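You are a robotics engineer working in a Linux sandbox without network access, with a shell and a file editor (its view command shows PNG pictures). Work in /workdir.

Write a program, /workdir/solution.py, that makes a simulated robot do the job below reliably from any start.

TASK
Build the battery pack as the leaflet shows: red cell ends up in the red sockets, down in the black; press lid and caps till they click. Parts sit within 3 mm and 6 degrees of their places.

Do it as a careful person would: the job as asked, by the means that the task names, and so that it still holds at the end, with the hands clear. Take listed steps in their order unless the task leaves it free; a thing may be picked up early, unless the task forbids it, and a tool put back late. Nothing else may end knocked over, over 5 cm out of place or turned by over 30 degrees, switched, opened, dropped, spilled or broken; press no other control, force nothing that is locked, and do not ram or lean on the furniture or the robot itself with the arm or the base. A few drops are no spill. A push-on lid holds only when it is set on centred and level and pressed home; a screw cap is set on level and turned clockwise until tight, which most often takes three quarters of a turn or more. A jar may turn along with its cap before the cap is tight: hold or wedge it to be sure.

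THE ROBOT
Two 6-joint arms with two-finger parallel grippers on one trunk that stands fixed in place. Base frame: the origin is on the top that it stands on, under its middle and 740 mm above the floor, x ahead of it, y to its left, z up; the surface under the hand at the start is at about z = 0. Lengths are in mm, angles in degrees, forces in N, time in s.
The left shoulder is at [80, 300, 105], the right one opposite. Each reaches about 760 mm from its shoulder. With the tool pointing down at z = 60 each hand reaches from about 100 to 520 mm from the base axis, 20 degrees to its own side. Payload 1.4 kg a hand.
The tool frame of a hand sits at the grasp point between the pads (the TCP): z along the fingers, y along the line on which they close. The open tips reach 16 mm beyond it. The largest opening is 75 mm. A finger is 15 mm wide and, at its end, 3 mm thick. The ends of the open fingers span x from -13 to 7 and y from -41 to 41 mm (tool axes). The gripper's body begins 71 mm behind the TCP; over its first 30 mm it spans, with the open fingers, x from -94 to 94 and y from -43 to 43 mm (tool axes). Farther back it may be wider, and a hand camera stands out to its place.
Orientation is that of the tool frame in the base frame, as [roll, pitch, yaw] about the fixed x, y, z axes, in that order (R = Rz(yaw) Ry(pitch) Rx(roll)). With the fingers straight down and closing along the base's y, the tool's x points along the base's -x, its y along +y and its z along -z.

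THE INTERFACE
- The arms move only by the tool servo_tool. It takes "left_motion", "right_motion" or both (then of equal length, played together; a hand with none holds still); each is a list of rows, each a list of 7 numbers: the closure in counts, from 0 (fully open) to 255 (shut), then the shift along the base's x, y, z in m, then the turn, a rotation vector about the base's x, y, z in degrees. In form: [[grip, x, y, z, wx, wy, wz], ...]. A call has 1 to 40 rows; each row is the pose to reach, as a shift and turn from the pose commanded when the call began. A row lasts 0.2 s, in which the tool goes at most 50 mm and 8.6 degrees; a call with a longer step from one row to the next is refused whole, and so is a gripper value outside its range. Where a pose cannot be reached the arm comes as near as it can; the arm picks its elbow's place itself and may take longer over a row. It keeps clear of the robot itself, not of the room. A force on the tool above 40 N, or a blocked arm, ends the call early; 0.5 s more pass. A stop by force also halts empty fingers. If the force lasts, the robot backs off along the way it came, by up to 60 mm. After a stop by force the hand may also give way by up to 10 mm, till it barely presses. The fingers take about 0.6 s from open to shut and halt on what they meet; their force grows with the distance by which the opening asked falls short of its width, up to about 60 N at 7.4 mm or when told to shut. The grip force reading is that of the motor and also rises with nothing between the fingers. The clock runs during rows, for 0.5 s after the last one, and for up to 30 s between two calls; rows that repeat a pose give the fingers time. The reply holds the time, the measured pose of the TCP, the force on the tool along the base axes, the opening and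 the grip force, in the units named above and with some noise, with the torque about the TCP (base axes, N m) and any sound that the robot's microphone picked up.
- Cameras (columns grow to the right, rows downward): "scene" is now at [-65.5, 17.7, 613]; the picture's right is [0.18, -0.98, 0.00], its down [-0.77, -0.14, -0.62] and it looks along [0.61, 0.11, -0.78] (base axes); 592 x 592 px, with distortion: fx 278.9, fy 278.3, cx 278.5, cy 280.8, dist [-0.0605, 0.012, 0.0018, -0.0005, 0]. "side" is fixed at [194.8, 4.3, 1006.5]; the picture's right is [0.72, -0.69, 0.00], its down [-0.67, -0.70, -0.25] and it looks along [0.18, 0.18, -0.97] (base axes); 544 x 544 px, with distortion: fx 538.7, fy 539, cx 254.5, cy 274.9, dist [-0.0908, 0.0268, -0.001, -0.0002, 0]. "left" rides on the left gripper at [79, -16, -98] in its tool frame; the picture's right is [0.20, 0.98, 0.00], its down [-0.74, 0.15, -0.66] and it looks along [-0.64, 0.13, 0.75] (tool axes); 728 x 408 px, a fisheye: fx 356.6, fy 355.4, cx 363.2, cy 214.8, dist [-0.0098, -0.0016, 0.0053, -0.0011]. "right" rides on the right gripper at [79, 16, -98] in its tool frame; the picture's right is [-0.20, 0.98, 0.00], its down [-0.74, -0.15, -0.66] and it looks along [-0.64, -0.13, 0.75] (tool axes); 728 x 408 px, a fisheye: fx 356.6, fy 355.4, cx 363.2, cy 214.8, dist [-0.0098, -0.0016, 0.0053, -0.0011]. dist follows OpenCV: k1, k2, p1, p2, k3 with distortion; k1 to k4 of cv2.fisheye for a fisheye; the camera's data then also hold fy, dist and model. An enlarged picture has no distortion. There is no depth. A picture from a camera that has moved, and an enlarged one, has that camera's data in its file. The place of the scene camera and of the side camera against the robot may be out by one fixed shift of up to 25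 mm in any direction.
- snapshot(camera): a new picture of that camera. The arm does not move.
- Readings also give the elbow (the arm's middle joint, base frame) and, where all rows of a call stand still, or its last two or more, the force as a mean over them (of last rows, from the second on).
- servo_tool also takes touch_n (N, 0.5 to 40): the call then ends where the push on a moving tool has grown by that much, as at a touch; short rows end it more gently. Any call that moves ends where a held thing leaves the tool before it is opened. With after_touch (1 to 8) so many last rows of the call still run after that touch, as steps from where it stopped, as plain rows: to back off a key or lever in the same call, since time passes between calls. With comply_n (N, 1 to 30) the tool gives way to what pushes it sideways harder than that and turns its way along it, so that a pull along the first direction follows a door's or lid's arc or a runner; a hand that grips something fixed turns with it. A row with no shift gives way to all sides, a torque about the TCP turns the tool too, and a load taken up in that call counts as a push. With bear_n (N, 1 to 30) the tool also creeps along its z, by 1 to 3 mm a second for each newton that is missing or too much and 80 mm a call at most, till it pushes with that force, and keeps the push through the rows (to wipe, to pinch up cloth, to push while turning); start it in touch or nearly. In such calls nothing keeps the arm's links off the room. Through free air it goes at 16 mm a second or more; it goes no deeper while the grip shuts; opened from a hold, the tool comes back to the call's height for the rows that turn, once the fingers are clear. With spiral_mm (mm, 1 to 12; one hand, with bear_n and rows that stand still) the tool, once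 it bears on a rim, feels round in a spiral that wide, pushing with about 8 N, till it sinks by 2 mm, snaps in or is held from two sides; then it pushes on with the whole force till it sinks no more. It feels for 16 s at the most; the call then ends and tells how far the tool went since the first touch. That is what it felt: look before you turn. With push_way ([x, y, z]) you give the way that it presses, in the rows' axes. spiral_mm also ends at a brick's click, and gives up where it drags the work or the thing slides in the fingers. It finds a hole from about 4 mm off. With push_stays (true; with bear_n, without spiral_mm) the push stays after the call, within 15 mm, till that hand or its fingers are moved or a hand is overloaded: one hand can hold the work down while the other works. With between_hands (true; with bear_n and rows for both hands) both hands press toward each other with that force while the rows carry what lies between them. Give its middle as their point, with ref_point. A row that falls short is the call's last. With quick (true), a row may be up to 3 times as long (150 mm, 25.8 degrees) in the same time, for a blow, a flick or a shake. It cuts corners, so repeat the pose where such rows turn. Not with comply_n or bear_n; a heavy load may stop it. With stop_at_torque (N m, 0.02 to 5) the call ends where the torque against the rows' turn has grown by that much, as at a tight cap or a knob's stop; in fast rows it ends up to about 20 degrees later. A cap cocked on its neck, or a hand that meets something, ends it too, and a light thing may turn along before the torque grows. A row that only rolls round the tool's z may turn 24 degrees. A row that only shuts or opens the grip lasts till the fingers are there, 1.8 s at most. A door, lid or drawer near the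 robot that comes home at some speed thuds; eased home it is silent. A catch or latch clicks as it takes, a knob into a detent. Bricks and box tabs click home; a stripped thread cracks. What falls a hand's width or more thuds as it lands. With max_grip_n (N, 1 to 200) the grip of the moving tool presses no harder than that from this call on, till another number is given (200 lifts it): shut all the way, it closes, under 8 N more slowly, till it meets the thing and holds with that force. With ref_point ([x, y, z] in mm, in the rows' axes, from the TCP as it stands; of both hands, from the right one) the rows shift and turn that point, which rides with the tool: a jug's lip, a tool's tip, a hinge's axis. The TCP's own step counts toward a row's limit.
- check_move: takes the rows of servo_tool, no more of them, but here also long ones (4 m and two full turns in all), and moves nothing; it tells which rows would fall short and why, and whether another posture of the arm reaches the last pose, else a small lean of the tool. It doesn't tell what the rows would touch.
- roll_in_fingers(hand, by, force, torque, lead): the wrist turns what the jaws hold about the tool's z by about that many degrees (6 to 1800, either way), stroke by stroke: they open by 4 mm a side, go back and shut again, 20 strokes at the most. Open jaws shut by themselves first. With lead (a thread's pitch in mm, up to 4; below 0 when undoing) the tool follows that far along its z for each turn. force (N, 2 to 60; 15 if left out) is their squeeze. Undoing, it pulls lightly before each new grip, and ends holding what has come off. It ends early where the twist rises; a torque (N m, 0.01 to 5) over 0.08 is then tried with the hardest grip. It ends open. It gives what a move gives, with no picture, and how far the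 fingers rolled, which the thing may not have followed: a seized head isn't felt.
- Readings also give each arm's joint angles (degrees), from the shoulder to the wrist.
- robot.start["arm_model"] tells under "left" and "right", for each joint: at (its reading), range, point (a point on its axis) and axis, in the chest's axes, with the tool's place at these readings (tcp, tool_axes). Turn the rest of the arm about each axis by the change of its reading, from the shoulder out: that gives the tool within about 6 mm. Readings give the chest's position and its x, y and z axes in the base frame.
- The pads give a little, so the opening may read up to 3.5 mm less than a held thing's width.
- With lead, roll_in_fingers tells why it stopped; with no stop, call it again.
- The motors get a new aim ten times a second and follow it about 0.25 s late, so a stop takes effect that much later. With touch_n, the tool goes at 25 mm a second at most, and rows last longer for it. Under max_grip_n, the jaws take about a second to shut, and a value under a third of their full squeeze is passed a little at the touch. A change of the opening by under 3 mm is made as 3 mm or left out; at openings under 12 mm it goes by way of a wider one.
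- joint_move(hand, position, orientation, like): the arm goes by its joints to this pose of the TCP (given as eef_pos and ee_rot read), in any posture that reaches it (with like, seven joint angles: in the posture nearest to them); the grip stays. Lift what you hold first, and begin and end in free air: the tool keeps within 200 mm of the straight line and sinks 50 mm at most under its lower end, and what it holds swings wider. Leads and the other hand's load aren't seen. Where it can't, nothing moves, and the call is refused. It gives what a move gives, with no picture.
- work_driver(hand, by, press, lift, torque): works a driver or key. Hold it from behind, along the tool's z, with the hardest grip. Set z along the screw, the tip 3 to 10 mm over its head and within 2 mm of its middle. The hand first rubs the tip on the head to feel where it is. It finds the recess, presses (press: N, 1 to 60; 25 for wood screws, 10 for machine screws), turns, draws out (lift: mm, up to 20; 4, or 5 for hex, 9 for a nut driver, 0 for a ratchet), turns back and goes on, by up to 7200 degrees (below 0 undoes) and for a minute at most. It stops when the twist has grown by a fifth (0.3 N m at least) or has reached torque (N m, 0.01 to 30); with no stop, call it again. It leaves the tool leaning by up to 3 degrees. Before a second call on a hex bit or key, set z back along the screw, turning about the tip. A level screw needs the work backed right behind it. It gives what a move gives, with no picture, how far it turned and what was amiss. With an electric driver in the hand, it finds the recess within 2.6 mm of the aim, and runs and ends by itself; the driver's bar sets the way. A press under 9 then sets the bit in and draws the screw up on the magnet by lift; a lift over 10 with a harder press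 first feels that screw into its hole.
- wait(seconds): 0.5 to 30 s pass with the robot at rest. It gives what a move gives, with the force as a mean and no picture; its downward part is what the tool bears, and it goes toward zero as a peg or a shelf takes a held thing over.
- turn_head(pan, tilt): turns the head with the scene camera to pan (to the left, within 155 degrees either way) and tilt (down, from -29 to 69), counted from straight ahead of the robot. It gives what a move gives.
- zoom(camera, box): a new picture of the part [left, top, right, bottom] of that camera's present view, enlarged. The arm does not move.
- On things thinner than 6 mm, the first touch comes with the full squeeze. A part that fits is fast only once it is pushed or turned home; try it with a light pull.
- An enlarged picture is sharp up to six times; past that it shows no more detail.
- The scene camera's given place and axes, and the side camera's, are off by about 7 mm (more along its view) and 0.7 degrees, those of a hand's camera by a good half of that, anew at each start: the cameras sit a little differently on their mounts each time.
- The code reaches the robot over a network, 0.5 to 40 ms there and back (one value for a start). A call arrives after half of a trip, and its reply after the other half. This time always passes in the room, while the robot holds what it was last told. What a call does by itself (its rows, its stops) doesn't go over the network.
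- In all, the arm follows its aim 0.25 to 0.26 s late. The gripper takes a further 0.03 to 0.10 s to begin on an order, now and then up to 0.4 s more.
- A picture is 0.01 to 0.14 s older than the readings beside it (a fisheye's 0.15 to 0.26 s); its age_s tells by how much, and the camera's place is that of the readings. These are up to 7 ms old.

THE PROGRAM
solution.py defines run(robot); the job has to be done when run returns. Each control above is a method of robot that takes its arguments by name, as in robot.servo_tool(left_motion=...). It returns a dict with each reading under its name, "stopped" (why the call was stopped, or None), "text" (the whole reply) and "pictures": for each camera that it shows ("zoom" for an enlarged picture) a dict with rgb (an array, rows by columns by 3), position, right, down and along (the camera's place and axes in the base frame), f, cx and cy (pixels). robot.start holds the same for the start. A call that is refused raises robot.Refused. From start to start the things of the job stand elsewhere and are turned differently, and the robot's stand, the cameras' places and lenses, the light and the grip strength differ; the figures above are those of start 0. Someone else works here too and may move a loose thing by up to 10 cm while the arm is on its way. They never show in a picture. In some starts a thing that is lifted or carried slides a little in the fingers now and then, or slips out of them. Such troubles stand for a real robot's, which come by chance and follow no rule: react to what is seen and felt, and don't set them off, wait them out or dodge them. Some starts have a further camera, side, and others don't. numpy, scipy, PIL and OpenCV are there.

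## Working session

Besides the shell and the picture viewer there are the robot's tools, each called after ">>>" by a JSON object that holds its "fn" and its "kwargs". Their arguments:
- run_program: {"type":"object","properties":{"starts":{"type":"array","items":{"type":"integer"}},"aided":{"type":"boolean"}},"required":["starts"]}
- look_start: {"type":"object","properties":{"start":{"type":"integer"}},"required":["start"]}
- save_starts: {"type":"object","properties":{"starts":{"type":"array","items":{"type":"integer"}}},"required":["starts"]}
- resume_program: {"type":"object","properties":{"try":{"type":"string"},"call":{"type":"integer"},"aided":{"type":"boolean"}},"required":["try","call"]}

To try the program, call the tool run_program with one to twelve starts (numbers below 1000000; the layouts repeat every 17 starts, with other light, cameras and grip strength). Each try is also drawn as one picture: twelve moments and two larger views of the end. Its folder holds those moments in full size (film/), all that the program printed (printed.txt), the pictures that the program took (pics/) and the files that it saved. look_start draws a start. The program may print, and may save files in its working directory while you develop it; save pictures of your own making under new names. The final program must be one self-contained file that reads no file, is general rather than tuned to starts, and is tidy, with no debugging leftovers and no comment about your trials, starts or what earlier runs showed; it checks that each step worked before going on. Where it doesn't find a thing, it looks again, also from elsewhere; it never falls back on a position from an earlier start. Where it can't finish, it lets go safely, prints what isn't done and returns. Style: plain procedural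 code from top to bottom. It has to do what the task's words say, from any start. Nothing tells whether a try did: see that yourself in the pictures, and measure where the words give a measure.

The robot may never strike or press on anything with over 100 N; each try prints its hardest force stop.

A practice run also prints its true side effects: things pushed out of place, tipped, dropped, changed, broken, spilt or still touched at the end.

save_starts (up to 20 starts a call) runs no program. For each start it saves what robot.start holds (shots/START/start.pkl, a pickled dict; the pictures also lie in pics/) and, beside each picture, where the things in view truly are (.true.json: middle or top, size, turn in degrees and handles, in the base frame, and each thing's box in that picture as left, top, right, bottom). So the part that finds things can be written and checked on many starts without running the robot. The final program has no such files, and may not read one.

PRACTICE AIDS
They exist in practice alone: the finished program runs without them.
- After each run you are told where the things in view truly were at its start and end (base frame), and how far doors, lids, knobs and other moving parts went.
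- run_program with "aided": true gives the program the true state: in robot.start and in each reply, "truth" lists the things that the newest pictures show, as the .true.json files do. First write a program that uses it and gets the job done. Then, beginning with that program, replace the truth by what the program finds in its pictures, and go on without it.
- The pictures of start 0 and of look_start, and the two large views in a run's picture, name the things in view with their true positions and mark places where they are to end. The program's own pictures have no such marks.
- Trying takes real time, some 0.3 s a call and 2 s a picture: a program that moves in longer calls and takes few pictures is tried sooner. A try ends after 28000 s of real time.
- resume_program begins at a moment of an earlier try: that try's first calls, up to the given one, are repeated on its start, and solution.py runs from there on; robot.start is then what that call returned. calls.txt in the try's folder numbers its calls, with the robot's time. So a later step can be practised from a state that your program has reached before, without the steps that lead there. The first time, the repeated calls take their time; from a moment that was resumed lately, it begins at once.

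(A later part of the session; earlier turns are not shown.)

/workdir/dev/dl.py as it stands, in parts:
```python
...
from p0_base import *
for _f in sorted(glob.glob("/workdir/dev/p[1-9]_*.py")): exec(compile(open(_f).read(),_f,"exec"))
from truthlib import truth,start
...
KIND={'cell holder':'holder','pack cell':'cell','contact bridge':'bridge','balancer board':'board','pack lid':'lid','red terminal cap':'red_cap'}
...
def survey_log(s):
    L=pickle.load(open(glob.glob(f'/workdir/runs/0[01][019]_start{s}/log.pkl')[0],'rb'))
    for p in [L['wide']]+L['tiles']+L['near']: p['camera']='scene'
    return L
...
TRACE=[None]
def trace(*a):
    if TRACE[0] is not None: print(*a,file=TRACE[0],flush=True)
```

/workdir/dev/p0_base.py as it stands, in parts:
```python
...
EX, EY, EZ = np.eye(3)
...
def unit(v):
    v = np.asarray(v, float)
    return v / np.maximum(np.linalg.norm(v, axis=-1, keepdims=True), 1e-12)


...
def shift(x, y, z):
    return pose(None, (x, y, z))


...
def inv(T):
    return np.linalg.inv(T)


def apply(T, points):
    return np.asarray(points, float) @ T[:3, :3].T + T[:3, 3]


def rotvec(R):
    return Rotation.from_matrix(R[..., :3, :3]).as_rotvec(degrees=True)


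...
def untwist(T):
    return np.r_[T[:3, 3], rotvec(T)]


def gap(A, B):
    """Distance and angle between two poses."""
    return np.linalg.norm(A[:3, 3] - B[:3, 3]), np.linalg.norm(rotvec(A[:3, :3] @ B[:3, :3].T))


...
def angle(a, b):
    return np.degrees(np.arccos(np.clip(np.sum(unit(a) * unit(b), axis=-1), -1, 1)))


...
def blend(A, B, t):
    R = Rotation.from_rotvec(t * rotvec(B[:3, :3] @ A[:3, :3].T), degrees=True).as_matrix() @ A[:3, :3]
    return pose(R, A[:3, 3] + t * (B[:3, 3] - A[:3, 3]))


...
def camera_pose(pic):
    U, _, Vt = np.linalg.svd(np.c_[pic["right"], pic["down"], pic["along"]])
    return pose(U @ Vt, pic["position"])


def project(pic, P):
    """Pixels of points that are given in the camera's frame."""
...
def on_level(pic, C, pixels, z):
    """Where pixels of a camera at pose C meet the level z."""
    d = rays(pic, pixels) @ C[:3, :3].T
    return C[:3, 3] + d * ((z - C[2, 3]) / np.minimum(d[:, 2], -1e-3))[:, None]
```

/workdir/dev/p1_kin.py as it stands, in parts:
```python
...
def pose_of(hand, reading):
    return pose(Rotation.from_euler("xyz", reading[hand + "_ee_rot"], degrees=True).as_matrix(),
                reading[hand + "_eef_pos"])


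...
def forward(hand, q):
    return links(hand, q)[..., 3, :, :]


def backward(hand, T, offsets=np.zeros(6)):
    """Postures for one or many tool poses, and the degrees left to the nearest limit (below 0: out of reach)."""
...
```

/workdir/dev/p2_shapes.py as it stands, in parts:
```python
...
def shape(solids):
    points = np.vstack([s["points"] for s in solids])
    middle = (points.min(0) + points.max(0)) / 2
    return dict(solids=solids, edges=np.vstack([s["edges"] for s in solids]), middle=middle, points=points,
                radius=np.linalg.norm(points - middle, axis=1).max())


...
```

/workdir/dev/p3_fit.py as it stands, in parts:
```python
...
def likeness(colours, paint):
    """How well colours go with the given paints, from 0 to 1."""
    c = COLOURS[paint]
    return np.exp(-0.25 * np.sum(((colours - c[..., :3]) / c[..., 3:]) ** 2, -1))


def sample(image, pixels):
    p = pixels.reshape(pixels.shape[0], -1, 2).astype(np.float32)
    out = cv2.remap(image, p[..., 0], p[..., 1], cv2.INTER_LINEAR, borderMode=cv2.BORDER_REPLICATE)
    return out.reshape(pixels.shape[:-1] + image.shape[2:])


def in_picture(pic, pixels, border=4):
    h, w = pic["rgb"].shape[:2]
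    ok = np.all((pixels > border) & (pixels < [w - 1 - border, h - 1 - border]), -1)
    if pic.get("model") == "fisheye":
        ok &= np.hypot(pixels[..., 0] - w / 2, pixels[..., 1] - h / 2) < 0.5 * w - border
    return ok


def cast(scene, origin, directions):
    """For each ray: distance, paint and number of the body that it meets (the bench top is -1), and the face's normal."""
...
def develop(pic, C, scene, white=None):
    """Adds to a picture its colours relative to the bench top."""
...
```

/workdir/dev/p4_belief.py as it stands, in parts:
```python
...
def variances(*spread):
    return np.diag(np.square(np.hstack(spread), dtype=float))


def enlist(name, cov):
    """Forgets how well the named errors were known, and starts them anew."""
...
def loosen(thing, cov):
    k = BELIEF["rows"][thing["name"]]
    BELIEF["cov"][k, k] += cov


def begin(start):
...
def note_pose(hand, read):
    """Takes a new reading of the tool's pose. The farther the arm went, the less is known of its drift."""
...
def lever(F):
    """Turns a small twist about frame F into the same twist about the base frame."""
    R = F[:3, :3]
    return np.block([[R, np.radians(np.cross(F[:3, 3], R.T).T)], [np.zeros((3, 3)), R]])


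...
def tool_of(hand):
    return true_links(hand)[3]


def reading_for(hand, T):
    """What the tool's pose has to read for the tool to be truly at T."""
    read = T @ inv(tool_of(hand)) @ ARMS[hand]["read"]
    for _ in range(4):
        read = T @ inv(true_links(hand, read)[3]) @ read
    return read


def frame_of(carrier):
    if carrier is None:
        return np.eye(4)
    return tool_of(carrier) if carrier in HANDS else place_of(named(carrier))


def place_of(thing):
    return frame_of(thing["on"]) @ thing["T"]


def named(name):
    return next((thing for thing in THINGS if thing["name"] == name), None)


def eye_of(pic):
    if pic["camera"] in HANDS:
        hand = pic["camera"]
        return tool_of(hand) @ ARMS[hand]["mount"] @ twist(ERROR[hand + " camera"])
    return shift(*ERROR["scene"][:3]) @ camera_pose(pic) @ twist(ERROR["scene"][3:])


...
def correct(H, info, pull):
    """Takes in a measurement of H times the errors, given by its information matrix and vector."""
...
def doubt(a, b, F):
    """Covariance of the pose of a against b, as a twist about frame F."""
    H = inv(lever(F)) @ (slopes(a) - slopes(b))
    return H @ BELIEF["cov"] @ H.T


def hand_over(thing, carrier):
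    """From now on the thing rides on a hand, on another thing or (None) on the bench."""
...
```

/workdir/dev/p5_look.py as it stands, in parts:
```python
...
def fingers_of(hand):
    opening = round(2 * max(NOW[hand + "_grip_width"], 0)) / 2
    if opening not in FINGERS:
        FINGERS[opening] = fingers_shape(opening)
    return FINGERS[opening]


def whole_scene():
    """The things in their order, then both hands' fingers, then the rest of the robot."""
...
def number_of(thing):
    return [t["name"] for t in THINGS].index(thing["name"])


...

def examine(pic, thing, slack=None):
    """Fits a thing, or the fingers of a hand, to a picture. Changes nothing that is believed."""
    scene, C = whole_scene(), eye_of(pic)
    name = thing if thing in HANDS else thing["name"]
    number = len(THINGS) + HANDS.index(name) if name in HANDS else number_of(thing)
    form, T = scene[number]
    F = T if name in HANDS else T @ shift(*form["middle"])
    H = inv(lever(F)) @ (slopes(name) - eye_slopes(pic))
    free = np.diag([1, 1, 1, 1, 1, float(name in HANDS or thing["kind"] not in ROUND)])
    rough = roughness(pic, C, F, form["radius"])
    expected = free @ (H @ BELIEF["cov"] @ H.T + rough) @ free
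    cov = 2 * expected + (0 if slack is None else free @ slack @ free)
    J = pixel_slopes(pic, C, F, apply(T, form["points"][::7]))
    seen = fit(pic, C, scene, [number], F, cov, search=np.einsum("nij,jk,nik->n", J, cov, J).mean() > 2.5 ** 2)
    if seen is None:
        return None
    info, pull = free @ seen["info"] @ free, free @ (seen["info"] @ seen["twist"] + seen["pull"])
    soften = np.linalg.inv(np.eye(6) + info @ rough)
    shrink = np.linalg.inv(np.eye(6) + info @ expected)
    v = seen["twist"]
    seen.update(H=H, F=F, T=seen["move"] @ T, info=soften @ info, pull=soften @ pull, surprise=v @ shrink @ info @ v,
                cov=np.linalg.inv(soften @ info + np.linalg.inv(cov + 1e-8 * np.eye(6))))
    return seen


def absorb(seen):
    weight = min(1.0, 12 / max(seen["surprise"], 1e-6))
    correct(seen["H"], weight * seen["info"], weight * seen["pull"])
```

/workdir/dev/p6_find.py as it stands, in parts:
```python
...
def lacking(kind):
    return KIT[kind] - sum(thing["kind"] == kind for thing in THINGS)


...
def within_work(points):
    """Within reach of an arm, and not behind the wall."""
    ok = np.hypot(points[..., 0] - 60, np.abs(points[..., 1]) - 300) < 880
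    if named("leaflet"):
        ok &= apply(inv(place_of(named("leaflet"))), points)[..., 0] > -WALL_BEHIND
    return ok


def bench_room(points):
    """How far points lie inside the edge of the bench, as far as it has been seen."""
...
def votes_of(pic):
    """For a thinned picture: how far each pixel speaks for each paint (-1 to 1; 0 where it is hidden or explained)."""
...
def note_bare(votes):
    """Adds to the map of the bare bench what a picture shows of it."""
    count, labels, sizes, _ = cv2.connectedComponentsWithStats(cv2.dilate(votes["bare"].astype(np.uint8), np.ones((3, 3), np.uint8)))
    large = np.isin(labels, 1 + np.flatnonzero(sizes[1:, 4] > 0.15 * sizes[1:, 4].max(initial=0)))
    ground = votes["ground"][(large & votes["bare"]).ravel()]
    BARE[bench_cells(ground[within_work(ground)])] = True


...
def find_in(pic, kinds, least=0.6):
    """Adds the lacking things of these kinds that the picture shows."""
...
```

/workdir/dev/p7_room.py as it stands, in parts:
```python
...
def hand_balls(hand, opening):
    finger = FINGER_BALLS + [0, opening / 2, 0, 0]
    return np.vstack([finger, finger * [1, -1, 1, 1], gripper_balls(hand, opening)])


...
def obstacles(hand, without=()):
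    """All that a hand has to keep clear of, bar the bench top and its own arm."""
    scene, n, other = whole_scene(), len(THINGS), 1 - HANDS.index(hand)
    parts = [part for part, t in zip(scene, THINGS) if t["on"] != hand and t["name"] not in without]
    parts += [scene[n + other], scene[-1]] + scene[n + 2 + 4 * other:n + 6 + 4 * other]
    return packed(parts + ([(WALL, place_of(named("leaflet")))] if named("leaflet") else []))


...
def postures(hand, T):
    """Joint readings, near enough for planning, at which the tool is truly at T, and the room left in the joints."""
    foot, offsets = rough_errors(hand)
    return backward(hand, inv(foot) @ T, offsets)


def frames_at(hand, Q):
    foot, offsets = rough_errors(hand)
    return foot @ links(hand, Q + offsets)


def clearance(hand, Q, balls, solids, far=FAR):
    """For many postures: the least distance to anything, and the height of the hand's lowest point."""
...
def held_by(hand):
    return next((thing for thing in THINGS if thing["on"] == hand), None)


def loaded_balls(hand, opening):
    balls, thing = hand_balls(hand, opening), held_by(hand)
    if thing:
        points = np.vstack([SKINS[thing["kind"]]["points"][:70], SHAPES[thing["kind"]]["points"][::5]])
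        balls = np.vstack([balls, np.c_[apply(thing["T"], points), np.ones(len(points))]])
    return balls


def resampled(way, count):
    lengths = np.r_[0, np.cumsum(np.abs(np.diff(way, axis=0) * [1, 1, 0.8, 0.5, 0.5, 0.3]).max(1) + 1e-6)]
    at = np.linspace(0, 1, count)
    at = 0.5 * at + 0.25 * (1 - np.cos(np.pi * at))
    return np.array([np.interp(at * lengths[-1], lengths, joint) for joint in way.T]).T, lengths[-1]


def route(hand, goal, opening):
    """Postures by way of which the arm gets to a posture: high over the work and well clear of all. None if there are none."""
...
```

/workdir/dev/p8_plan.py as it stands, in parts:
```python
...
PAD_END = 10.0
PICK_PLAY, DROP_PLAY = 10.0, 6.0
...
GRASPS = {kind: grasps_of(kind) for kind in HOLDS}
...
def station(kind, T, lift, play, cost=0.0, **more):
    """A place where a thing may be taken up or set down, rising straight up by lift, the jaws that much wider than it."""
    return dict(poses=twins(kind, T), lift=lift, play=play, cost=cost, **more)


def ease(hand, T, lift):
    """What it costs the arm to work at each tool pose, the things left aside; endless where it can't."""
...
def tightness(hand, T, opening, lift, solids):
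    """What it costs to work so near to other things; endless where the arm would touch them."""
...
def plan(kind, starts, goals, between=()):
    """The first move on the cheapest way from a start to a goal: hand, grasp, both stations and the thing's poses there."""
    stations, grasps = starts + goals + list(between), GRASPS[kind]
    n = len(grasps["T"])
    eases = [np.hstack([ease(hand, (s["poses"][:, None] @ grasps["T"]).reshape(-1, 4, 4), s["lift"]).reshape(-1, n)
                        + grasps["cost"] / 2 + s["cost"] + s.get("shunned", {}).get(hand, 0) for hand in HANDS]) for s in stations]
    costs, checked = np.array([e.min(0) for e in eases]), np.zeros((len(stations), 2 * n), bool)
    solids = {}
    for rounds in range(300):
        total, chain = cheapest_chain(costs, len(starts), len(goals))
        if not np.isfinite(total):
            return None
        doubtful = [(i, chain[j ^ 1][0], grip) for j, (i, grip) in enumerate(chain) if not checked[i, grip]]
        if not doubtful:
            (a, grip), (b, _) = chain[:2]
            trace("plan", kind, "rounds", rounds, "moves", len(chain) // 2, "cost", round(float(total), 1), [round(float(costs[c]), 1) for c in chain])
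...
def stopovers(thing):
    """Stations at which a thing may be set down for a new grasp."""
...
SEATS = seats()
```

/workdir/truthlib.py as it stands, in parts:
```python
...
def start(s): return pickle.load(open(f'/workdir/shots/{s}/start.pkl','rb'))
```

View /workdir/start0/pics/000_scene.png

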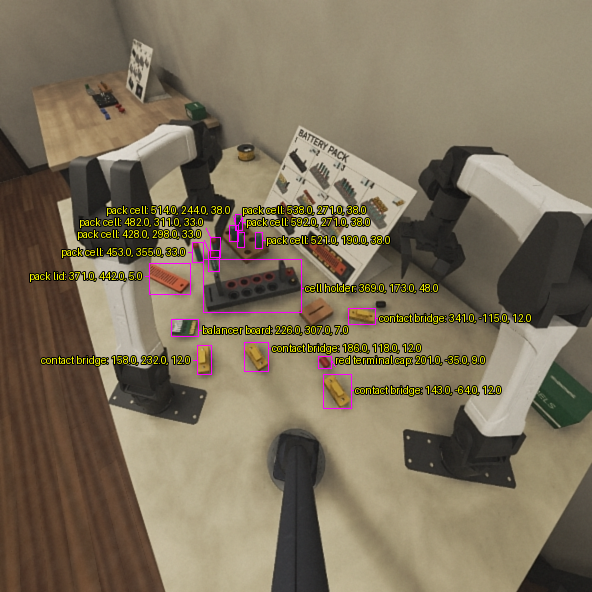

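```bash
cd /workdir; df -h . /tmp | cat; ls runs/012_start1 runs/012_start1/pics; cat runs/012_start1/calls.txt | cut -c1-200 | head -8; cat truthlib.py; python - <<'E'
import sys; sys.path.insert(0,'/workdir/dev')
from dl import *
L=pickle.load(open('/workdir/runs/012_start1/log.pkl','rb'))
print({k:(v if k not in('pictures','text') else '..') for k,v in L[-1]['r'].items()})
print(L[-1]['r']['text'])
S=survey_log(0); print({k:(v if k!='rgb' else v.shape) for k,v in S['near'][0].items()}); print(S['truth'][0])
E
```

```text
Filesystem      Size  Used Avail Use% Mounted on
/dev/vda        252G  2.4G   79G   3% /
/dev/vda        252G  2.4G   79G   3% /
runs/012_start1:
calls.txt
film
film.png
log.pkl
pics
printed.txt
solution.py

runs/012_start1/pics:
000_left.json
000_left.png
000_right.json
000_right.png
000_scene.json
000_scene.png
000_side.json
000_side.png
002_scene.json
002_scene.png
004_scene.json
004_scene.png
006_scene.json
006_scene.png
010_right.json
010_right.png
013_right.json
013_right.png
015_right.json
015_right.png
016_scene.json
016_scene.png
017_side.json
017_side.png
020_right.json
020_right.png
021_scene.json
021_scene.png
022_side.json
022_side.png
024_scene.json
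024_scene.png
025_side.json
025_side.png
1 1.6 s turn_head
2 1.6 s snapshot
3 3.3 s turn_head
4 3.3 s snapshot
5 5.6 s turn_head
6 5.6 s snapshot
7 7.2 s turn_head
8 12.0 s servo_tool
import json,glob,pickle
def truth(s):
    out=[]
    for f in sorted(glob.glob(f'/workdir/shots/{s}/pics/*.true.json')):
        for t in json.load(open(f))['things']:
            if not any(o['name']==t['name'] and o['centre']==t['centre'] for o in out): out.append(t)
    return sorted(out,key=lambda t:t['name'])
def start(s): return pickle.load(open(f'/workdir/shots/{s}/start.pkl','rb'))
{'stopped': None, 'text': '..', 'clock': 30.3, 'left_eef_pos': [398.7, 298.0, 131.3], 'left_ee_rot': [-179.8, 0.1, -179.9], 'left_ft_force': [-0.3, 0.2, 0.2], 'left_ft_torque': [0.0, 0.0, -0.01], 'left_grip_width': 75.1, 'left_grip_force': 0.1, 'left_joint angles': [0.2, 24.9, 0.0, 72.7, 82.3, 89.8, 0.4], 'left_elbow': [191.0, 298.8, 345.1], 'right_eef_pos': [166.3, -485.9, 171.6], 'right_ee_rot': [179.9, 19.9, 119.7], 'right_ft_force': [1.2, -1.6, 2.2], 'right_ft_torque': [-0.03, -0.02, -0.02], 'right_grip_width': 75.1, 'right_grip_force': 0.2, 'right_joint angles': [-60.3, -20.2, 0.0, 110.3, 70.0, 89.9, 0.1], 'right_elbow': [25.2, -237.9, 353.1], "right joints allow a turn about the tool's z of": [130.0, -130.0], 'chest position': [-0.0, 0.1, 105.0], 'chest axes': [[1.0, 0.0, 0.0], [0.0, 1.0, 0.0], [0.0, 0.0, 1.0]], 'head pan, tilt': [0.1, 54.9], 'pictures': '..'}
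clock: 30.3
left_eef_pos: [398.7, 298.0, 131.3]
left_ee_rot: [-179.8, 0.1, -179.9]
left_ft_force: [-0.3, 0.2, 0.2]
left_ft_torque: [0.0, 0.0, -0.01]
left_grip_width: 75.1
left_grip_force: 0.1
left_joint angles: [0.2, 24.9, 0.0, 72.7, 82.3, 89.8, 0.4]
left_elbow: [191.0, 298.8, 345.1]
right_eef_pos: [166.3, -485.9, 171.6]
right_ee_rot: [179.9, 19.9, 119.7]
right_ft_force: [1.2, -1.6, 2.2]
right_ft_torque: [-0.03, -0.02, -0.02]
right_grip_width: 75.1
right_grip_force: 0.2
right_joint angles: [-60.3, -20.2, 0.0, 110.3, 70.0, 89.9, 0.1]
right_elbow: [25.2, -237.9, 353.1]
right joints allow a turn about the tool's z of: [130.0, -130.0]
chest position: [-0.0, 0.1, 105.0]
chest axes: [[1.0, 0.0, 0.0], [0.0, 1.0, 0.0], [0.0, 0.0, 1.0]]
head pan, tilt: [0.1, 54.9]
{'position': array([-68.8,   0.1, 607.5]), 'right': array([ 0., -1.,  0.]), 'down': array([-0.82, -0.  , -0.57]), 'along': array([ 0.57,  0.  , -0.82]), 'f': 1076.4, 'cx': 562.3, 'cy': 355.8, 'age_s': 0.038, 'rgb': (592, 592, 3), 'camera': 'scene'}
{'name': 'cell holder', 'centre': [369.0, 173.0, 48.0], 'size': [248.0, 72.0, 96.0], 'yaw': 117.0, 'tilt': 0, 'foot_top_z': [0.0, 96.0]}
```

```bash
cd /workdir; python - <<'E'
import sys; sys.path.insert(0,'/workdir/dev')
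from dl import *
st=start(0)
m=st['arm_model']['right']
print(m.keys() if isinstance(m,dict) else type(m))
for k,v in m.items():
    if isinstance(v,list) and isinstance(v[0],dict):
        for j in v: print(j)
    else: print(k,v)
L=pickle.load(open('/workdir/runs/012_start1/log.pkl','rb'))
for o in L: print(o['r'].get('right_joint angles'),[ (k,v) for k,v in o['r'].items() if 'allow' in k])
E
```

```text
dict_keys(['at', 'range', 'point', 'axis', 'slides', 'tcp', 'tool_axes'])
at [12.11, 24.52, 0.0, 73.3, 81.92, 89.82, 11.97]
range [[-148.0, 173.0], [-88.0, 118.0], [0.0, 0.0], [2.0, 175.0], [-88.0, 88.0], [2.0, 178.0], [-118.0, 118.0]]
point [[60.0, -300.0, -40.9], [79.5, -295.8, 0.0], [79.5, -295.8, 0.0], [186.7, -272.8, 240.2], [432.0, -220.2, 266.3], [470.9, -211.8, 192.5], [432.4, -220.0, 157.0]]
axis [[0.0, 0.0, 1.0], [-0.2098, 0.9778, 0.0], [0.0, 0.0, 0.0], [-0.2098, 0.9778, 0.0], [-0.2098, 0.9778, 0.0], [-0.9777, -0.2098, -0.0045], [0.0038, 0.0041, -1.0]]
slides [False, False, False, False, False, False, False]
tcp [388.9, -219.5, 25.9]
tool_axes [[-1.0, -0.0024, -0.0038], [-0.0025, 1.0, 0.0041], [0.0038, 0.0041, -1.0]]
[0.2, 24.9, 0.0, 72.9, 82.4, 89.8, 0.3] []
[0.2, 24.9, 0.0, 72.9, 82.4, 89.8, 0.3] []
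[0.2, 24.9, 0.0, 72.9, 82.4, 89.8, 0.3] []
[-0.1, 10.2, 0.0, 59.7, 60.6, 20.2, 0.0] [("right joints allow a turn about the tool's z of", [120.0, -120.0])]
[0.1, 10.5, 0.0, 59.2, 60.8, 20.0, -110.5] [("right joints allow a turn about the tool's z of", [50.0, 0.0])]
[0.0, 10.0, 0.0, 59.7, 60.3, 50.0, -90.6] [("right joints allow a turn about the tool's z of", [60.0, -20.0])]
[0.0, 10.0, 0.0, 59.7, 60.3, 50.0, -90.6] [("right joints allow a turn about the tool's z of", [60.0, -20.0])]
[0.0, 10.0, 0.0, 59.7, 60.3, 50.0, -90.6] [("right joints allow a turn about the tool's z of", [60.0, -20.0])]
[-30.0, -20.0, 0.0, 90.0, 69.8, 89.9, -0.1] [("right joints allow a turn about the tool's z of", [120.0, -120.0])]
[-30.0, -20.0, 0.0, 90.0, 69.8, 89.9, -0.1] [("right joints allow a turn about the tool's z of", [120.0, -120.0])]
[-30.0, -20.0, 0.0, 90.0, 69.8, 89.9, -0.1] [("right joints allow a turn about the tool's z of", [120.0, -120.0])]
[-60.3, -20.2, 0.0, 110.3, 70.0, 89.9, 0.1] [("right joints allow a turn about the tool's z of", [130.0, -130.0])]
[-60.3, -20.2, 0.0, 110.3, 70.0, 89.9, 0.1] [("right joints allow a turn about the tool's z of", [130.0, -130.0])]
```

```bash
cd /workdir/dev; cat > p9_move.py <<'E'


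# ---------------------------------------------------------------- moving the arms

ROBOT = {}
FOLDED = np.array([0.0, -20.0, 78.0, 75.0, 0.0, 0.0])
GRIP_FORCE = 30.0


def call(control, **arguments):
    reply = getattr(ROBOT["robot"], control)(**arguments)
    if "left_eef_pos" in reply:
        NOW.update(reply)
        for hand in HANDS:
            note_pose(hand, pose_of(hand, reply))
    return reply


def counts(opening):
    return float(np.clip(255 * (1 - opening / 75), 0, 255))


def posture_of(hand):
    return backward(hand, ARMS[hand]["read"])[0]


def drive(hand, reads, step=35.0, still=2, **options):
    """Sends a hand through poses, given as they will read. Gives the reply of the last call."""
    arm, way = ARMS[hand], [ARMS[hand]["read"]]
    for T in reads:
        distance, degrees = gap(way[-1], T)
        n = int(max(distance / step, degrees / 6.5)) + 1
        way += [blend(way[-1], T, (i + 1) / n) for i in range(n)]
    way += [way[-1]] * still
    for first in range(0, len(way) - 1, 25):
        A, part = way[first], way[first + 1:first + 26]
        rows = [[arm["grip"], *map(float, np.r_[(T[:3, 3] - A[:3, 3]) / 1000, rotvec(T[:3, :3] @ A[:3, :3].T)])] for T in part]
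        reply = call("servo_tool", **{hand + "_motion": rows}, **options)
        passed = [A, arm["read"]] if reply["stopped"] else [A] + part
        for turned in np.diff(backward(hand, np.array(passed))[0], axis=0):
            arm["lash"] = np.clip(arm["lash"] + turned / 0.15, -1, 1)
        if reply["stopped"]:
            break
    trace("drive", hand, "rows", len(way) - 1, "off", untwist(arm["read"] @ inv(way[-1]))[3:], arm["read"][:3, 3] - way[-1][:3, 3], "F", force_on(hand), "w", NOW[hand + "_grip_width"], options or "", reply["stopped"] or "", reply.get("sound", ""))
    return reply


def force_on(hand):
    return np.array(NOW[hand + "_ft_force"], float)


def glide(hand, *poses, **options):
    """Moves the tool straight through true poses. Tells whether it got to the last without a stop."""
    return not drive(hand, [reading_for(hand, T) for T in poses], **options)["stopped"]


def settle(hand, T, within=0.35):
    """Brings the tool to a true pose, and makes up for where it falls short."""
    for _ in range(3):
        distance, degrees = gap(tool_of(hand), T)
        if distance < within and degrees < within:
            break
        if not glide(hand, T, step=15.0):
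            return False
    return True


def set_jaws(hand, opening):
    """Opens the jaws so far, or with 0 shuts them on what is between them."""
    ARMS[hand]["grip"] = counts(opening)
    drive(hand, [], still=5 if opening else 8, max_grip_n=GRIP_FORCE)


def jaws_of(hand):
    return max(NOW[hand + "_grip_width"], 0.0)


def swing_to(hand, way):
    """Moves an arm through postures."""
    length = resampled(way, 2)[1]
    return not drive(hand, forward(hand, resampled(way, int(length / 2.2) + 3)[0][1:]))["stopped"]


def travel(hand, posture):
    """Takes an arm to a posture by a clear way; the other arm is parked first."""
    other = HANDS[1 - HANDS.index(hand)]
    if not ARMS[other]["parked"] and not park(other):
        return False
    ARMS[hand]["parked"] = False
    way = route(hand, posture, jaws_of(hand))
    return way is not None and swing_to(hand, way)


def park(hand):
    if not ARMS[hand]["parked"]:
        way = route(hand, ARMS[hand]["park"], jaws_of(hand))
        ARMS[hand]["parked"] = way is not None and swing_to(hand, way)
    return ARMS[hand]["parked"]


def fold_arms():
    """Draws both hands up and back, out of the head's view."""
    for hand in HANDS:
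        here = posture_of(hand)
        ARMS[hand]["park"] = FOLDED + here * [1, 0, 0, 0, 0, 0]
        ARMS[hand]["parked"] = swing_to(hand, np.array([here, ARMS[hand]["park"]]))


def spread_arms():
    """Parks each arm swung outward, as far as there is room for it."""
    for hand in HANDS:
        here = posture_of(hand)
        for swing in (50, 35, 20):
            goal = FOLDED + [-SIGN[hand] * swing, 0, 0, 0, 0, 0]
            if clearance(hand, np.linspace(here, goal, 12), hand_balls(hand, 75), obstacles(hand))[0].min() > 50:
                ARMS[hand].update(park=goal, parked=swing_to(hand, np.array([here, goal])))
                break


def over(hand, T, opening, rises):
    """The first pose, back along the tool and up from T, that is in reach and has a clear straight way down to T."""
    balls, solids = loaded_balls(hand, opening), obstacles(hand)
    best, most = T, -np.inf
    for back, up in rises:
        high = shift(0, 0, up) @ T @ shift(0, 0, -back)
        Q, room = postures(hand, np.array([blend(T, high, t) for t in (0.25, 0.5, 0.75, 1)]))
        clear = np.min(clearance(hand, Q, balls, solids, 20.0)[0] - [0, 3, 7, 12])
        if room.min() > 1 and clear > most + 1:
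            best, most = high, min(clear, 1)
    return best
E
cat > pA_watch.py <<'E'


# ---------------------------------------------------------------- taking pictures and keeping track of things

MOVED, SLID = variances(8, 8, 0, 0, 0, 8), variances([2.5] * 3, [4] * 3)
WHITES = {}


def picture(camera, box=None):
    if box is None:
        pic = call("snapshot", camera=camera)["pictures"][camera]
    else:
        pic = call("zoom", camera=camera, box=[int(v) for v in box])["pictures"]["zoom"]
    pic = dict(pic, camera=camera, step=4 if camera in HANDS else 2 if box is None else 3)
    if camera in HANDS:
        note_pose(camera, camera_pose(pic) @ inv(ARMS[camera]["mount"]))
    develop(pic, eye_of(pic), whole_scene(), None if box is None else WHITES[camera])
    WHITES[camera] = pic["white"]
    trace("picture", camera, box, pic["white"], pic=pic)
    return pic


def forget(thing):
    trace("forget", thing["name"], place_of(thing)[:3, 3])
    THINGS[:] = [t for t in THINGS if t is not thing and t["on"] != thing["name"]]


def sight(pic, thing):
    """Corrects the belief by a thing in a picture. True if it is there, False if it isn't, None if the picture can't tell."""
    seen = examine(pic, thing)
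    if seen is None or seen["count"] < 15:
        return None
    if seen["share"] < 0.55 or seen["surprise"] > 20:
        before = BELIEF["cov"].copy()
        loosen(thing, MOVED if thing["on"] is None else SLID)
        again = examine(pic, thing)
        trace("  again", thing["name"], round(seen["share"], 2), round(seen["surprise"]), again and (round(again["share"], 2), again["twist"]))
        if again and again["share"] > max(0.5, seen["share"] + (0.15 if seen["surprise"] <= 20 else -0.05)):
            seen = again
        else:
            BELIEF["cov"] = before
    trace("  sight", thing["name"], "share %.2f count %d surprise %.0f" % (seen["share"], seen["count"], seen["surprise"]), seen["twist"], seen=seen)
    if seen["share"] > 0.4:
        absorb(seen)
        return True
    return False if seen["share"] < 0.28 else None


def review(pic, wanted=(), most=6):
    """Fits the wanted things and the largest others that a picture shows; what is plainly gone is forgotten."""
    view, ranked = inv(eye_of(pic)), []
    for thing in THINGS:
        form = SHAPES[thing["kind"]]
        P = apply(view @ place_of(thing), form["middle"])
        size = form["radius"] * pic["f"] / np.linalg.norm(P)
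        if thing["name"] in wanted or (P[2] > 0 and size > 14 and in_picture(pic, project(pic, P)) and thing["on"] is None
                                       and thing["kind"] != "leaflet"):
            ranked.append((size, thing))
    ranked = sorted(ranked, key=lambda entry: -entry[0])
    verdicts = {}
    for number, (_, thing) in enumerate(ranked):
        if (number < most or thing["name"] in wanted) and named(thing["name"]):
            verdicts[thing["name"]] = sight(pic, thing)
    for name, verdict in verdicts.items():
        if verdict is False and named(name) and named(name)["on"] is None and absent(pic, named(name)):
            forget(named(name))
    return verdicts


def absent(pic, thing):
    """Whether the picture lacks the thing's colours where they should show."""
    scene, C, skin = whole_scene(), eye_of(pic), SKINS[thing["kind"]]
    P = apply(place_of(thing), skin["points"])
    px = project(pic, apply(inv(C), P))
    _, paint, body, _ = cast(scene, C[:3, 3], unit(P - C[:3, 3]))
    k = (body == number_of(thing)) & (paint != PAINT["any"]) & in_picture(pic, px)
    share = np.mean(likeness(sample(pic["colours"], px[k]), paint[k]) > 0.1) if k.mean() > 0.3 else 1.0
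    trace("  absent?", thing["name"], round(share, 2))
    return share < 0.4


def look(hand, *names):
    """Takes a picture with a hand's camera. Tells whether it shows all the named things."""
    pic = picture(hand)
    fingers = examine(pic, hand)
    trace("  fingers", fingers and ("share %.2f count %d surprise %.0f" % (fingers["share"], fingers["count"], fingers["surprise"]), fingers["twist"]))
    if fingers and fingers["share"] > 0.4 and not held_by(hand):
        absorb(fingers)
    verdicts = review(pic, names)
    find_in(pic, list(KIT)[1:])
    return all(verdicts.get(name) for name in names)


def zoom_boxes(pic, votes):
    """Parts of a wide picture that together show all on the bench that may be a lacking thing."""
    paints = [PAINT[MAIN_PAINT[kind]] for kind in list(KIT)[1:] if lacking(kind) > 0]
    odd = (votes["votes"][..., paints].max(-1, initial=0) > 0.3).ravel()
    ground = on_level(pic, eye_of(pic), votes["px"], 10)
    odd &= within_work(ground) & (bench_room(ground) > 0)
    px, distance = votes["px"][odd], np.linalg.norm(ground[odd] - eye_of(pic)[:3, 3], axis=1)
    boxes, size = [], np.array(pic["rgb"].shape[1::-1])
    while len(px) > 1 and len(boxes) < 14:
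        half = np.clip(150 * pic["f"] / distance, 50, 75)
        near = np.abs(px[::3, None] - px).max(-1) < 0.65 * half[::3, None]
        best = near.sum(1).argmax()
        if near[best].sum() < 2:
            break
        h = half[::3][best]
        middle = np.clip((px[near[best]].min(0) + px[near[best]].max(0)) / 2, h, size - h)
        boxes.append(np.r_[middle - h, middle + h])
        px, distance = px[~near[best]], distance[~near[best]]
    return boxes


def scan():
    """Looks over what the head now faces: first the whole, then enlarged parts."""
    wide = picture("scene")
    review(wide, most=30)
    find_in(wide, ["leaflet"], 0.25)
    note_bare(votes_of(wide))
    find_in(wide, ["holder", "rack", "lid", "stand"])
    near = []
    for box in zoom_boxes(wide, votes_of(wide)):
        if any(lacking(kind) for kind in list(KIT)[1:]):
            near.append(picture("scene", box))
            review(near[-1], most=30)
            find_in(near[-1], list(KIT)[1:])
    for pic in near:
        find_in(pic, list(KIT)[1:], 0.3)


def survey():
    """Looks for all that is lacking with the head, also to both sides."""
    for hand in HANDS:
        park(hand)
    pan, tilt = ROBOT["head"]
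    for turned in (0, 45, -45):
        if turned and not any(lacking(kind) for kind in KIT):
            break
        if abs(NOW["head pan, tilt"][0] - pan - turned) > 2:
            call("turn_head", pan=pan + turned, tilt=tilt)
        scan()
    trace("survey", {kind: lacking(kind) for kind in KIT if lacking(kind)}, state=True)
E
cat > pB_job.py <<'E'


# ---------------------------------------------------------------- taking up and setting down

def lift_of(thing):
    """How far a thing has to rise to be free of where it stands."""
    low = apply(place_of(thing), SHAPES[thing["kind"]]["points"])[:, 2].min()
    return 12.0 if low < 2.5 else 30.0


def workable(hand, T, opening, lift, thing):
    T = T[None]
    return np.isfinite(ease(hand, T, lift)[0] + tightness(hand, T, opening, lift, obstacles(hand, (thing["name"],)))[0])


def withdraw(hand):
    """Takes the open hand back from what it held."""
    near = tool_of(hand) @ shift(0, 0, -30)
    return glide(hand, near, over(hand, near, jaws_of(hand), ((40, 30), (60, 0), (0, 60), (0, 40), (30, 0), (0, 20))), step=20.0)


def take_up(move):
    """Grips a thing and lifts it. Tells whether it is in the hand."""
    hand, thing, grasp, lift = move["hand"], move["start"]["thing"], move["grasp"], move["start"]["lift"]
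    name, opening = thing["name"], move["width"] + PICK_PLAY
    thing["T"] = inv(frame_of(thing["on"])) @ move["at"]
    if abs(jaws_of(hand) - opening) > 1.5:
        set_jaws(hand, opening)
    high = over(hand, move["at"] @ grasp @ shift(0, 0, -30), opening, ((60, 0), (40, 30), (0, 60), (0, 40), (30, 0), (0, 20)))
    if not travel(hand, postures(hand, high)[0]):
        return False
    for back in (None, 30, 16):
        if back and not glide(hand, place_of(thing) @ grasp @ shift(0, 0, -back), step=20.0):
            return False
        if not look(hand, name) or not workable(hand, place_of(thing) @ grasp, opening, lift, thing):
            trace("not seen or not workable", name, state=True)
            if back:
                glide(hand, high)
            return False
    trace("before grip", name, state=True)
    aim = place_of(thing) @ grasp
    if not (settle(hand, aim @ shift(0, 0, -16), 0.8) and glide(hand, aim, step=5.0, touch_n=10.0)):
        withdraw(hand)
        return False
    set_jaws(hand, 0)
    if not -4.5 < jaws_of(hand) - move["width"] < 2:
        set_jaws(hand, opening)
        withdraw(hand)
        return False
    note_grip(hand, thing, move["width"], grasp)
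    held = glide(hand, shift(0, 0, lift) @ tool_of(hand), step=10.0)
    return held and still_held(hand)


def note_grip(hand, thing, width, grasp):
    """The pads centre and square what they grip, and may shift it a little along themselves."""
    hand_over(thing, hand)
    thing.update(seat=None, width=width)
    H = np.eye(len(BELIEF["cov"]))[BELIEF["rows"][thing["name"]]]
    loosen(thing, variances(0.3, 4, 0.3, 5, 0.7, 5))
    axis = thing["T"][:3, :3] @ grasp[:3, 1]
    middle = apply(thing["T"], apply(grasp, [0, 0, PAD_END]))
    H = inv(lever(shift(*middle))) @ lever(shift(*thing["T"][:3, 3])) @ H
    info = np.diag([0, 1 / 0.2 ** 2, 0, 1 / 0.5 ** 2, 0, 1 / 0.5 ** 2])
    correct(H, info, info @ np.r_[0, -middle[1], 0, np.degrees(np.cross(axis, EY))])


def still_held(hand):
    thing = held_by(hand)
    if thing and jaws_of(hand) < thing["width"] - 6:
        print("The %s slipped out of the %s hand." % (thing["kind"].replace("_", " "), hand))
        forget(thing)
    return held_by(hand) is not None


def lower(hand, aim, sink):
    """Lowers the held thing from just over its place. Gives how far above its place it came to rest."""
    for up in ([sink - 4.0] if sink > 6 else []) + [-1.0]:
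        arrived = glide(hand, shift(0, 0, up) @ aim, step=4.0, touch_n=10.0)
        left = tool_of(hand)[2, 3] - aim[2, 3]
        trace("lower", up, "left", round(left, 1), force_on(hand))
        if not arrived or left > up + 2:
            break
    return left


def set_down(move):
    """Puts the held thing in its place, lets go and draws back. Tells whether it did."""
    hand, goal = move["hand"], move["goal"]
    thing, base, sink = held_by(hand), goal.get("base"), goal["sink"]
    names, local = [thing["name"]] + [base] * (base is not None), inv(frame_of(base)) @ move["to"]
    opening = thing["width"] + goal["play"]

    def aim(up=0.0):
        return shift(0, 0, up) @ frame_of(base) @ local @ inv(thing["T"])

    high = over(hand, aim(goal["lift"]), jaws_of(hand), ((0, 40), (0, 25), (25, 10), (0, 12)))
    if not travel(hand, postures(hand, high)[0]) or not still_held(hand):
        return False
    for up in (None, goal["lift"], sink + 3):
        if up and not (settle(hand, aim(up)) and still_held(hand)):
            return False
        if not look(hand, *names) or not workable(hand, aim(), opening, goal["lift"], thing):
            trace("not seen or not workable", names, state=True)
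            if up:
                glide(hand, high)
            return False
    settle(hand, aim(sink + 3))
    trace("before lowering", thing["name"], np.sqrt(np.diag(doubt(thing["name"], base, place_of(thing)))), state=True)
    left = lower(hand, aim(), sink)
    if thing["kind"] in ("lid", "red_cap", "black_cap") and "seat" in goal:
        reply = drive(hand, [], still=15, bear_n=25.0, push_way=[0, 0, -1])
        trace("pressed", reply["text"][-300:], tool_of(hand)[2, 3] - aim()[2, 3])
        glide(hand, shift(0, 0, 9) @ tool_of(hand))
    elif left > 2.5:
        glide(hand, aim(goal["lift"]))
        return False
    hand_over(thing, base)
    enlist(thing["name"], variances([0.6] * 3, [1] * 3))
    thing.update(T=local, seat=goal.get("seat"))
    set_jaws(hand, opening)
    withdraw(hand)
    look(hand, *names)
    trace("after release", thing["name"], state=True)
    return True


# ---------------------------------------------------------------- the job

def open_seats():
    """The empty places of the first step that isn't done."""
    for step in SEATS:
        seats = [seat for seat in step if not any(thing["seat"] is seat for thing in THINGS)]
        if seats:
            return seats
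    return []


def next_move(seats):
    """The best move toward filling one of the places, the far ones first."""
    holder, hand = place_of(named("holder")), next((hand for hand in HANDS if held_by(hand)), None)
    kind = held_by(hand)["kind"] if hand else next((seat["kind"] for seat in seats if lacking(seat["kind"]) < KIT[seat["kind"]]), None)
    things = [held_by(hand)] if hand else [t for t in THINGS if t["kind"] == kind and not t["seat"]]
    if not things:
        return None
    starts = [station(kind, place_of(t), lift_of(t), PICK_PLAY, t.get("failures", 0) * 2.0, thing=t) for t in things]
    foot = FOOT[hand or min(HANDS, key=lambda h: np.linalg.norm(FOOT[h] - holder[:3, 3]))]
    goals = [station(kind, holder @ seat["T"], seat["sink"] + 8, DROP_PLAY, -np.linalg.norm((holder @ seat["T"])[:3, 3] - foot) / 15,
                     seat=seat, sink=seat["sink"], base="holder") for seat in seats if seat["kind"] == kind]
    nearest = min((goal["cost"] for goal in goals), default=0)
    for goal in goals:
        goal["cost"] = min(goal["cost"] - nearest, 3.0)
    move = plan(kind, starts, goals) if goals else None
    if move is None or move["cost"] > 14:
        moves = [plan(kind, [start], goals, stopovers(start["thing"])) for start in starts]
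        move = min((m for m in moves if m), key=lambda m: m["cost"], default=None)
    return move


def run(robot):
    ROBOT.update(robot=robot, head=robot.start["head pan, tilt"])
    begin(robot.start)
    fold_arms()
    find_in(picture("scene"), ["leaflet"], 0.25)
    spread_arms()
    survey()
    failures = 0
    while open_seats() and failures < 6:
        move = named("holder") and next_move(open_seats())
        if not move:
            survey()
            failures += 1
            continue
        thing = move["start"]["thing"]
        trace("MOVE", move["hand"], thing["name"], thing["on"], place_of(thing)[:3, 3], "->", move["goal"].get("seat", {}).get("name"), move["to"][:3, 3], "tilt", round(angle(-EZ, (move["at"] @ move["grasp"])[:3, 2])), round(angle(-EZ, (move["to"] @ move["grasp"])[:3, 2])), "grasp", move["grasp"][:3, 3])
        worked = set_down(move) if thing["on"] in HANDS else take_up(move)
        failures = failures + 1 if not worked else 0 if thing["seat"] else failures
        thing["failures"] = 0 if worked else thing.get("failures", 0) + 1
    for hand in HANDS:
        park(hand)
    print("Not done:", [seat["name"] for seat in open_seats()])
E
python - <<'E'
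import re
def sub(f,a,b):
    s=open(f).read(); assert s.count(a)==1,(f,a,s.count(a)); open(f,'w').write(s.replace(a,b))
sub('p5_look.py','def examine(pic, thing, slack=None):','def examine(pic, thing):')
sub('p5_look.py','cov = 2 * expected + (0 if slack is None else free @ slack @ free)','cov = 2 * expected')
sub('p7_room.py','''    """All that a hand has to keep clear of, bar the bench top and its own arm."""
    scene, n, other = whole_scene(), len(THINGS), 1 - HANDS.index(hand)
    parts = [part for part, t in zip(scene, THINGS) if t["on"] != hand and t["name"] not in without]
    parts += [scene[n + other], scene[-1]] + scene[n + 2 + 4 * other:n + 6 + 4 * other]
''','''    """All that a hand has to keep clear of while the other is parked, bar the bench top and its own arm."""
    other = HANDS[1 - HANDS.index(hand)]
    parked = frames_at(other, ARMS[other]["park"])
    parts = [part for part, t in zip(whole_scene(), THINGS) if t["on"] not in HANDS and t["name"] not in without]
    parts += list(zip(LINKS[other], parked)) + [(fingers_of(other), parked[3]), (STANDS, np.eye(4))]
''')
sub('p8_plan.py','''    stations, grasps = starts + goals + list(between), GRASPS[kind]
    n = len(grasps["T"])
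''','''    stations, grasps, thing = starts + goals + list(between), GRASPS[kind], starts[0]["thing"]
    if thing["on"] in HANDS:
        grasps = dict(T=np.vstack([grasps["T"], [inv(thing["T"])]]), width=np.r_[grasps["width"], thing["width"]], cost=np.r_[grasps["cost"], 0])
    n = len(grasps["T"])
''')
sub('p8_plan.py',''' + s["cost"] + s.get("shunned", {}).get(hand, 0) for hand in HANDS]) for s in stations]
    costs, checked = np.array([e.min(0) for e in eases]), np.zeros((len(stations), 2 * n), bool)
''',''' + s["cost"] for hand in HANDS]) for s in stations]
    checked = np.zeros((len(stations), 2 * n), bool)
    if thing["on"] in HANDS:
        eases[0][:], checked[0] = np.where(np.arange(2 * n) == (1 + HANDS.index(thing["on"])) * n - 1, 0, np.inf), True
    costs = np.array([e.min(0) for e in eases])
''')
sub('dl.py','p[1-9]_*.py','p[1-9A-Z]_*.py')
sub('dl.py','''def trace(*a):
    if TRACE[0] is not None: print(*a,file=TRACE[0],flush=True)''','''LOG=[]   # recorded calls
SNAP=[]  # (call number, pic meta, belief) for drawing
def truth_errors():
    tr=next((r['truth'] for _,_,r in LOG[::-1] if 'truth' in r),None)
    return tr
def trace(*a,pic=None,seen=None,state=False):
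    if TRACE[0] is None: return
    print('[%d]'%len(LOG),*a,file=TRACE[0],flush=True)
    if state and truth_errors():
        out=[]
        for t in truth_errors():
            if t['name'] not in KIND: continue
            k=KIND[t['name']]; c=[x for x in THINGS if x['kind']==k]
            if not c: out.append(k+' none'); continue
            P=[apply(place_of(x),SHAPES[k]['middle']) for x in c]; i=np.argmin(np.linalg.norm(np.array(P)-t['centre'],axis=1))
            d=P[i]-t['centre']
            if c[i]['name'] in a or k=='holder' or np.linalg.norm(d)>5: out.append(f"{c[i]['name']} err {d.round(1)} true {t['centre']} tilt {t['tilt']}")
        print('    TRUTH',' | '.join(out),file=TRACE[0],flush=True)
    if state: SNAP.append((len(LOG),[dict(t) for t in THINGS],{h:tool_of(h) for h in HANDS}))
class Recorder:
    def __init__(s,robot): s.robot=robot; s.start=robot.start; s.Refused=robot.Refused
    def __getattr__(s,name):
        def f(**k):
            r=getattr(s.robot,name)(**k)
            LOG.append((name,k,{**r,'pictures':{c:{a:b for a,b in p.items() if a!='rgb'} for c,p in r.get('pictures',{}).items()}}))
            return r
        return f
class Replay:
    def __init__(s,d,end=10**9):
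        s.d=d; s.start,s.log=pickle.load(open(d+'/log.pkl','rb'))[:2]; s.end=end; LOG.clear()
    class Refused(Exception): pass
    def __getattr__(s,name):
        def f(**k):
            i=len(LOG)
            if i>=min(s.end,len(s.log)): raise StopIteration
            n,k0,r=s.log[i]; assert n==name,(i,n,name); LOG.append(s.log[i])
            return {**r,'pictures':{c:{**p,'rgb':logpic(s.d,i+1)} for c,p in r['pictures'].items()}}
        return f
def logpic(d,n): return cv2.imread(glob.glob(f'{d}/pics/{n:03d}_*.png')[0])[:,:,::-1].copy()
def dev_run(robot):
    import time,traceback
    TRACE[0]=open('trace.txt','w'); t0=time.time()
    try: run(Recorder(robot))
    except Exception: traceback.print_exc(file=sys.stdout)
    pickle.dump((robot.start,LOG,SNAP),open('log.pkl','wb'))
    print('calls',len(LOG),'real',round(time.time()-t0),'clock',NOW.get('clock'))''')
E
cat > ../solution.py <<'E'
import sys; sys.path.insert(0,'/workdir/dev')
import dl
def run(robot): dl.dev_run(robot)
E
python -c "import dl"
```

```text
(no output)
```

>>> {"fn": "run_program", "kwargs": {"starts": [8], "aided": true}}

```text
start 8: the program ran to its end; ended at 81 s after 44 calls; force stops 0; side effects: bp cell7 is still touched; picture: runs/013_start8/film.png
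truly, at the start (base frame, mm): cell holder middle [377.0, 221.0, 48.0], turned -142.0 degrees; pack cell middle [562.0, 189.0, 33.0], turned 59.0 degrees; pack cell middle [654.0, 480.0, 33.0], turned -162.0 degrees; pack cell middle [569.0, 507.0, 33.0], turned -79.0 degrees; pack cell middle [481.0, 204.0, 33.0], turned 81.0 degrees; pack cell middle [587.0, 404.0, 38.0], turned -132.0 degrees; pack cell middle [533.0, 403.0, 38.0], turned -132.0 degrees; pack cell middle [509.0, 377.0, 38.0], turned -132.0 degrees; pack cell middle [515.0, 323.0, 38.0], turned -132.0 degrees; contact bridge middle [244.0, 111.0, 12.0], turned -154.0 degrees; contact bridge middle [2.0, -113.0, 12.0], turned -155.0 degrees; contact bridge middle [352.0, -223.0, 12.0], turned -79.0 degrees; contact bridge middle [270.0, -100.0, 12.0], turned 43.0 degrees; balancer board middle [410.0, 66.0, 7.0], turned -164.0 degrees; pack lid middle [205.0, 305.0, 5.0], turned 49.0 degrees; red terminal cap middle [477.0, 136.0, 9.0], turned -162.0 degrees
truly, at the end (base frame, mm): cell holder middle [377.0, 221.0, 48.0], turned -142.0 degrees; pack cell middle [562.0, 189.0, 33.0], turned 59.0 degrees; pack cell middle [654.0, 480.0, 33.0], turned -162.0 degrees; pack cell middle [569.0, 507.0, 33.0], turned -79.0 degrees; pack cell middle [481.0, 204.0, 33.0], turned 81.0 degrees; pack cell middle [587.0, 404.0, 38.0], turned -132.0 degrees; pack cell middle [533.0, 404.0, 38.0], turned -132.0 degrees; pack cell middle [509.0, 377.0, 38.0], turned -132.0 degrees; pack cell middle [429.0, 239.0, 59.0], turned -73.0 degrees; contact bridge middle [244.0, 111.0, 12.0], turned -154.0 degrees; contact bridge middle [2.0, -113.0, 12.0], turned -155.0 degrees; contact bridge middle [352.0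, -223.0, 12.0], turned -79.0 degrees; contact bridge middle [270.0, -100.0, 12.0], turned 43.0 degrees; balancer board middle [410.0, 66.0, 7.0], turned -164.0 degrees; pack lid middle [205.0, 305.0, 5.0], turned 49.0 degrees; red terminal cap middle [477.0, 136.0, 9.0], turned -162.0 degrees
Traceback (most recent call last):
  File "/workdir/dev/dl.py", line 153, in dev_run
    try: run(Recorder(robot))
         ~~~^^^^^^^^^^^^^^^^^
  File "/workdir/dev/pB_job.py", line 176, in run
    worked = set_down(move) if thing["on"] in HANDS else take_up(move)
             ~~~~~~~~^^^^^^
  File "/workdir/dev/pB_job.py", line 109, in set_down
    trace("before lowering", thing["name"], np.sqrt(np.diag(doubt(thing["name"], base, place_of(thing)))), state=True)
    ~~~~~^^^^^^^^^^^^^^^^^^^^^^^^^^^^^^^^^^^^^^^^^^^^^^^^^^^^^^^^^^^^^^^^^^^^^^^^^^^^^^^^^^^^^^^^^^^^^^^^^^^^^^^^^^^^^
  File "/workdir/dev/dl.py", line 127, in trace
    if c[i]['name'] in a or k=='holder' or np.linalg.norm(d)>5: out.append(f"{c[i]['name']} err {d.round(1)} true {t['centre']} tilt {t['tilt']}")
       ^^^^^^^^^^^^^^^^^
ValueError: The truth value of an array with more than one element is ambiguous. Use a.any() or a.all()
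calls 44 real 89 clock 81.4
```

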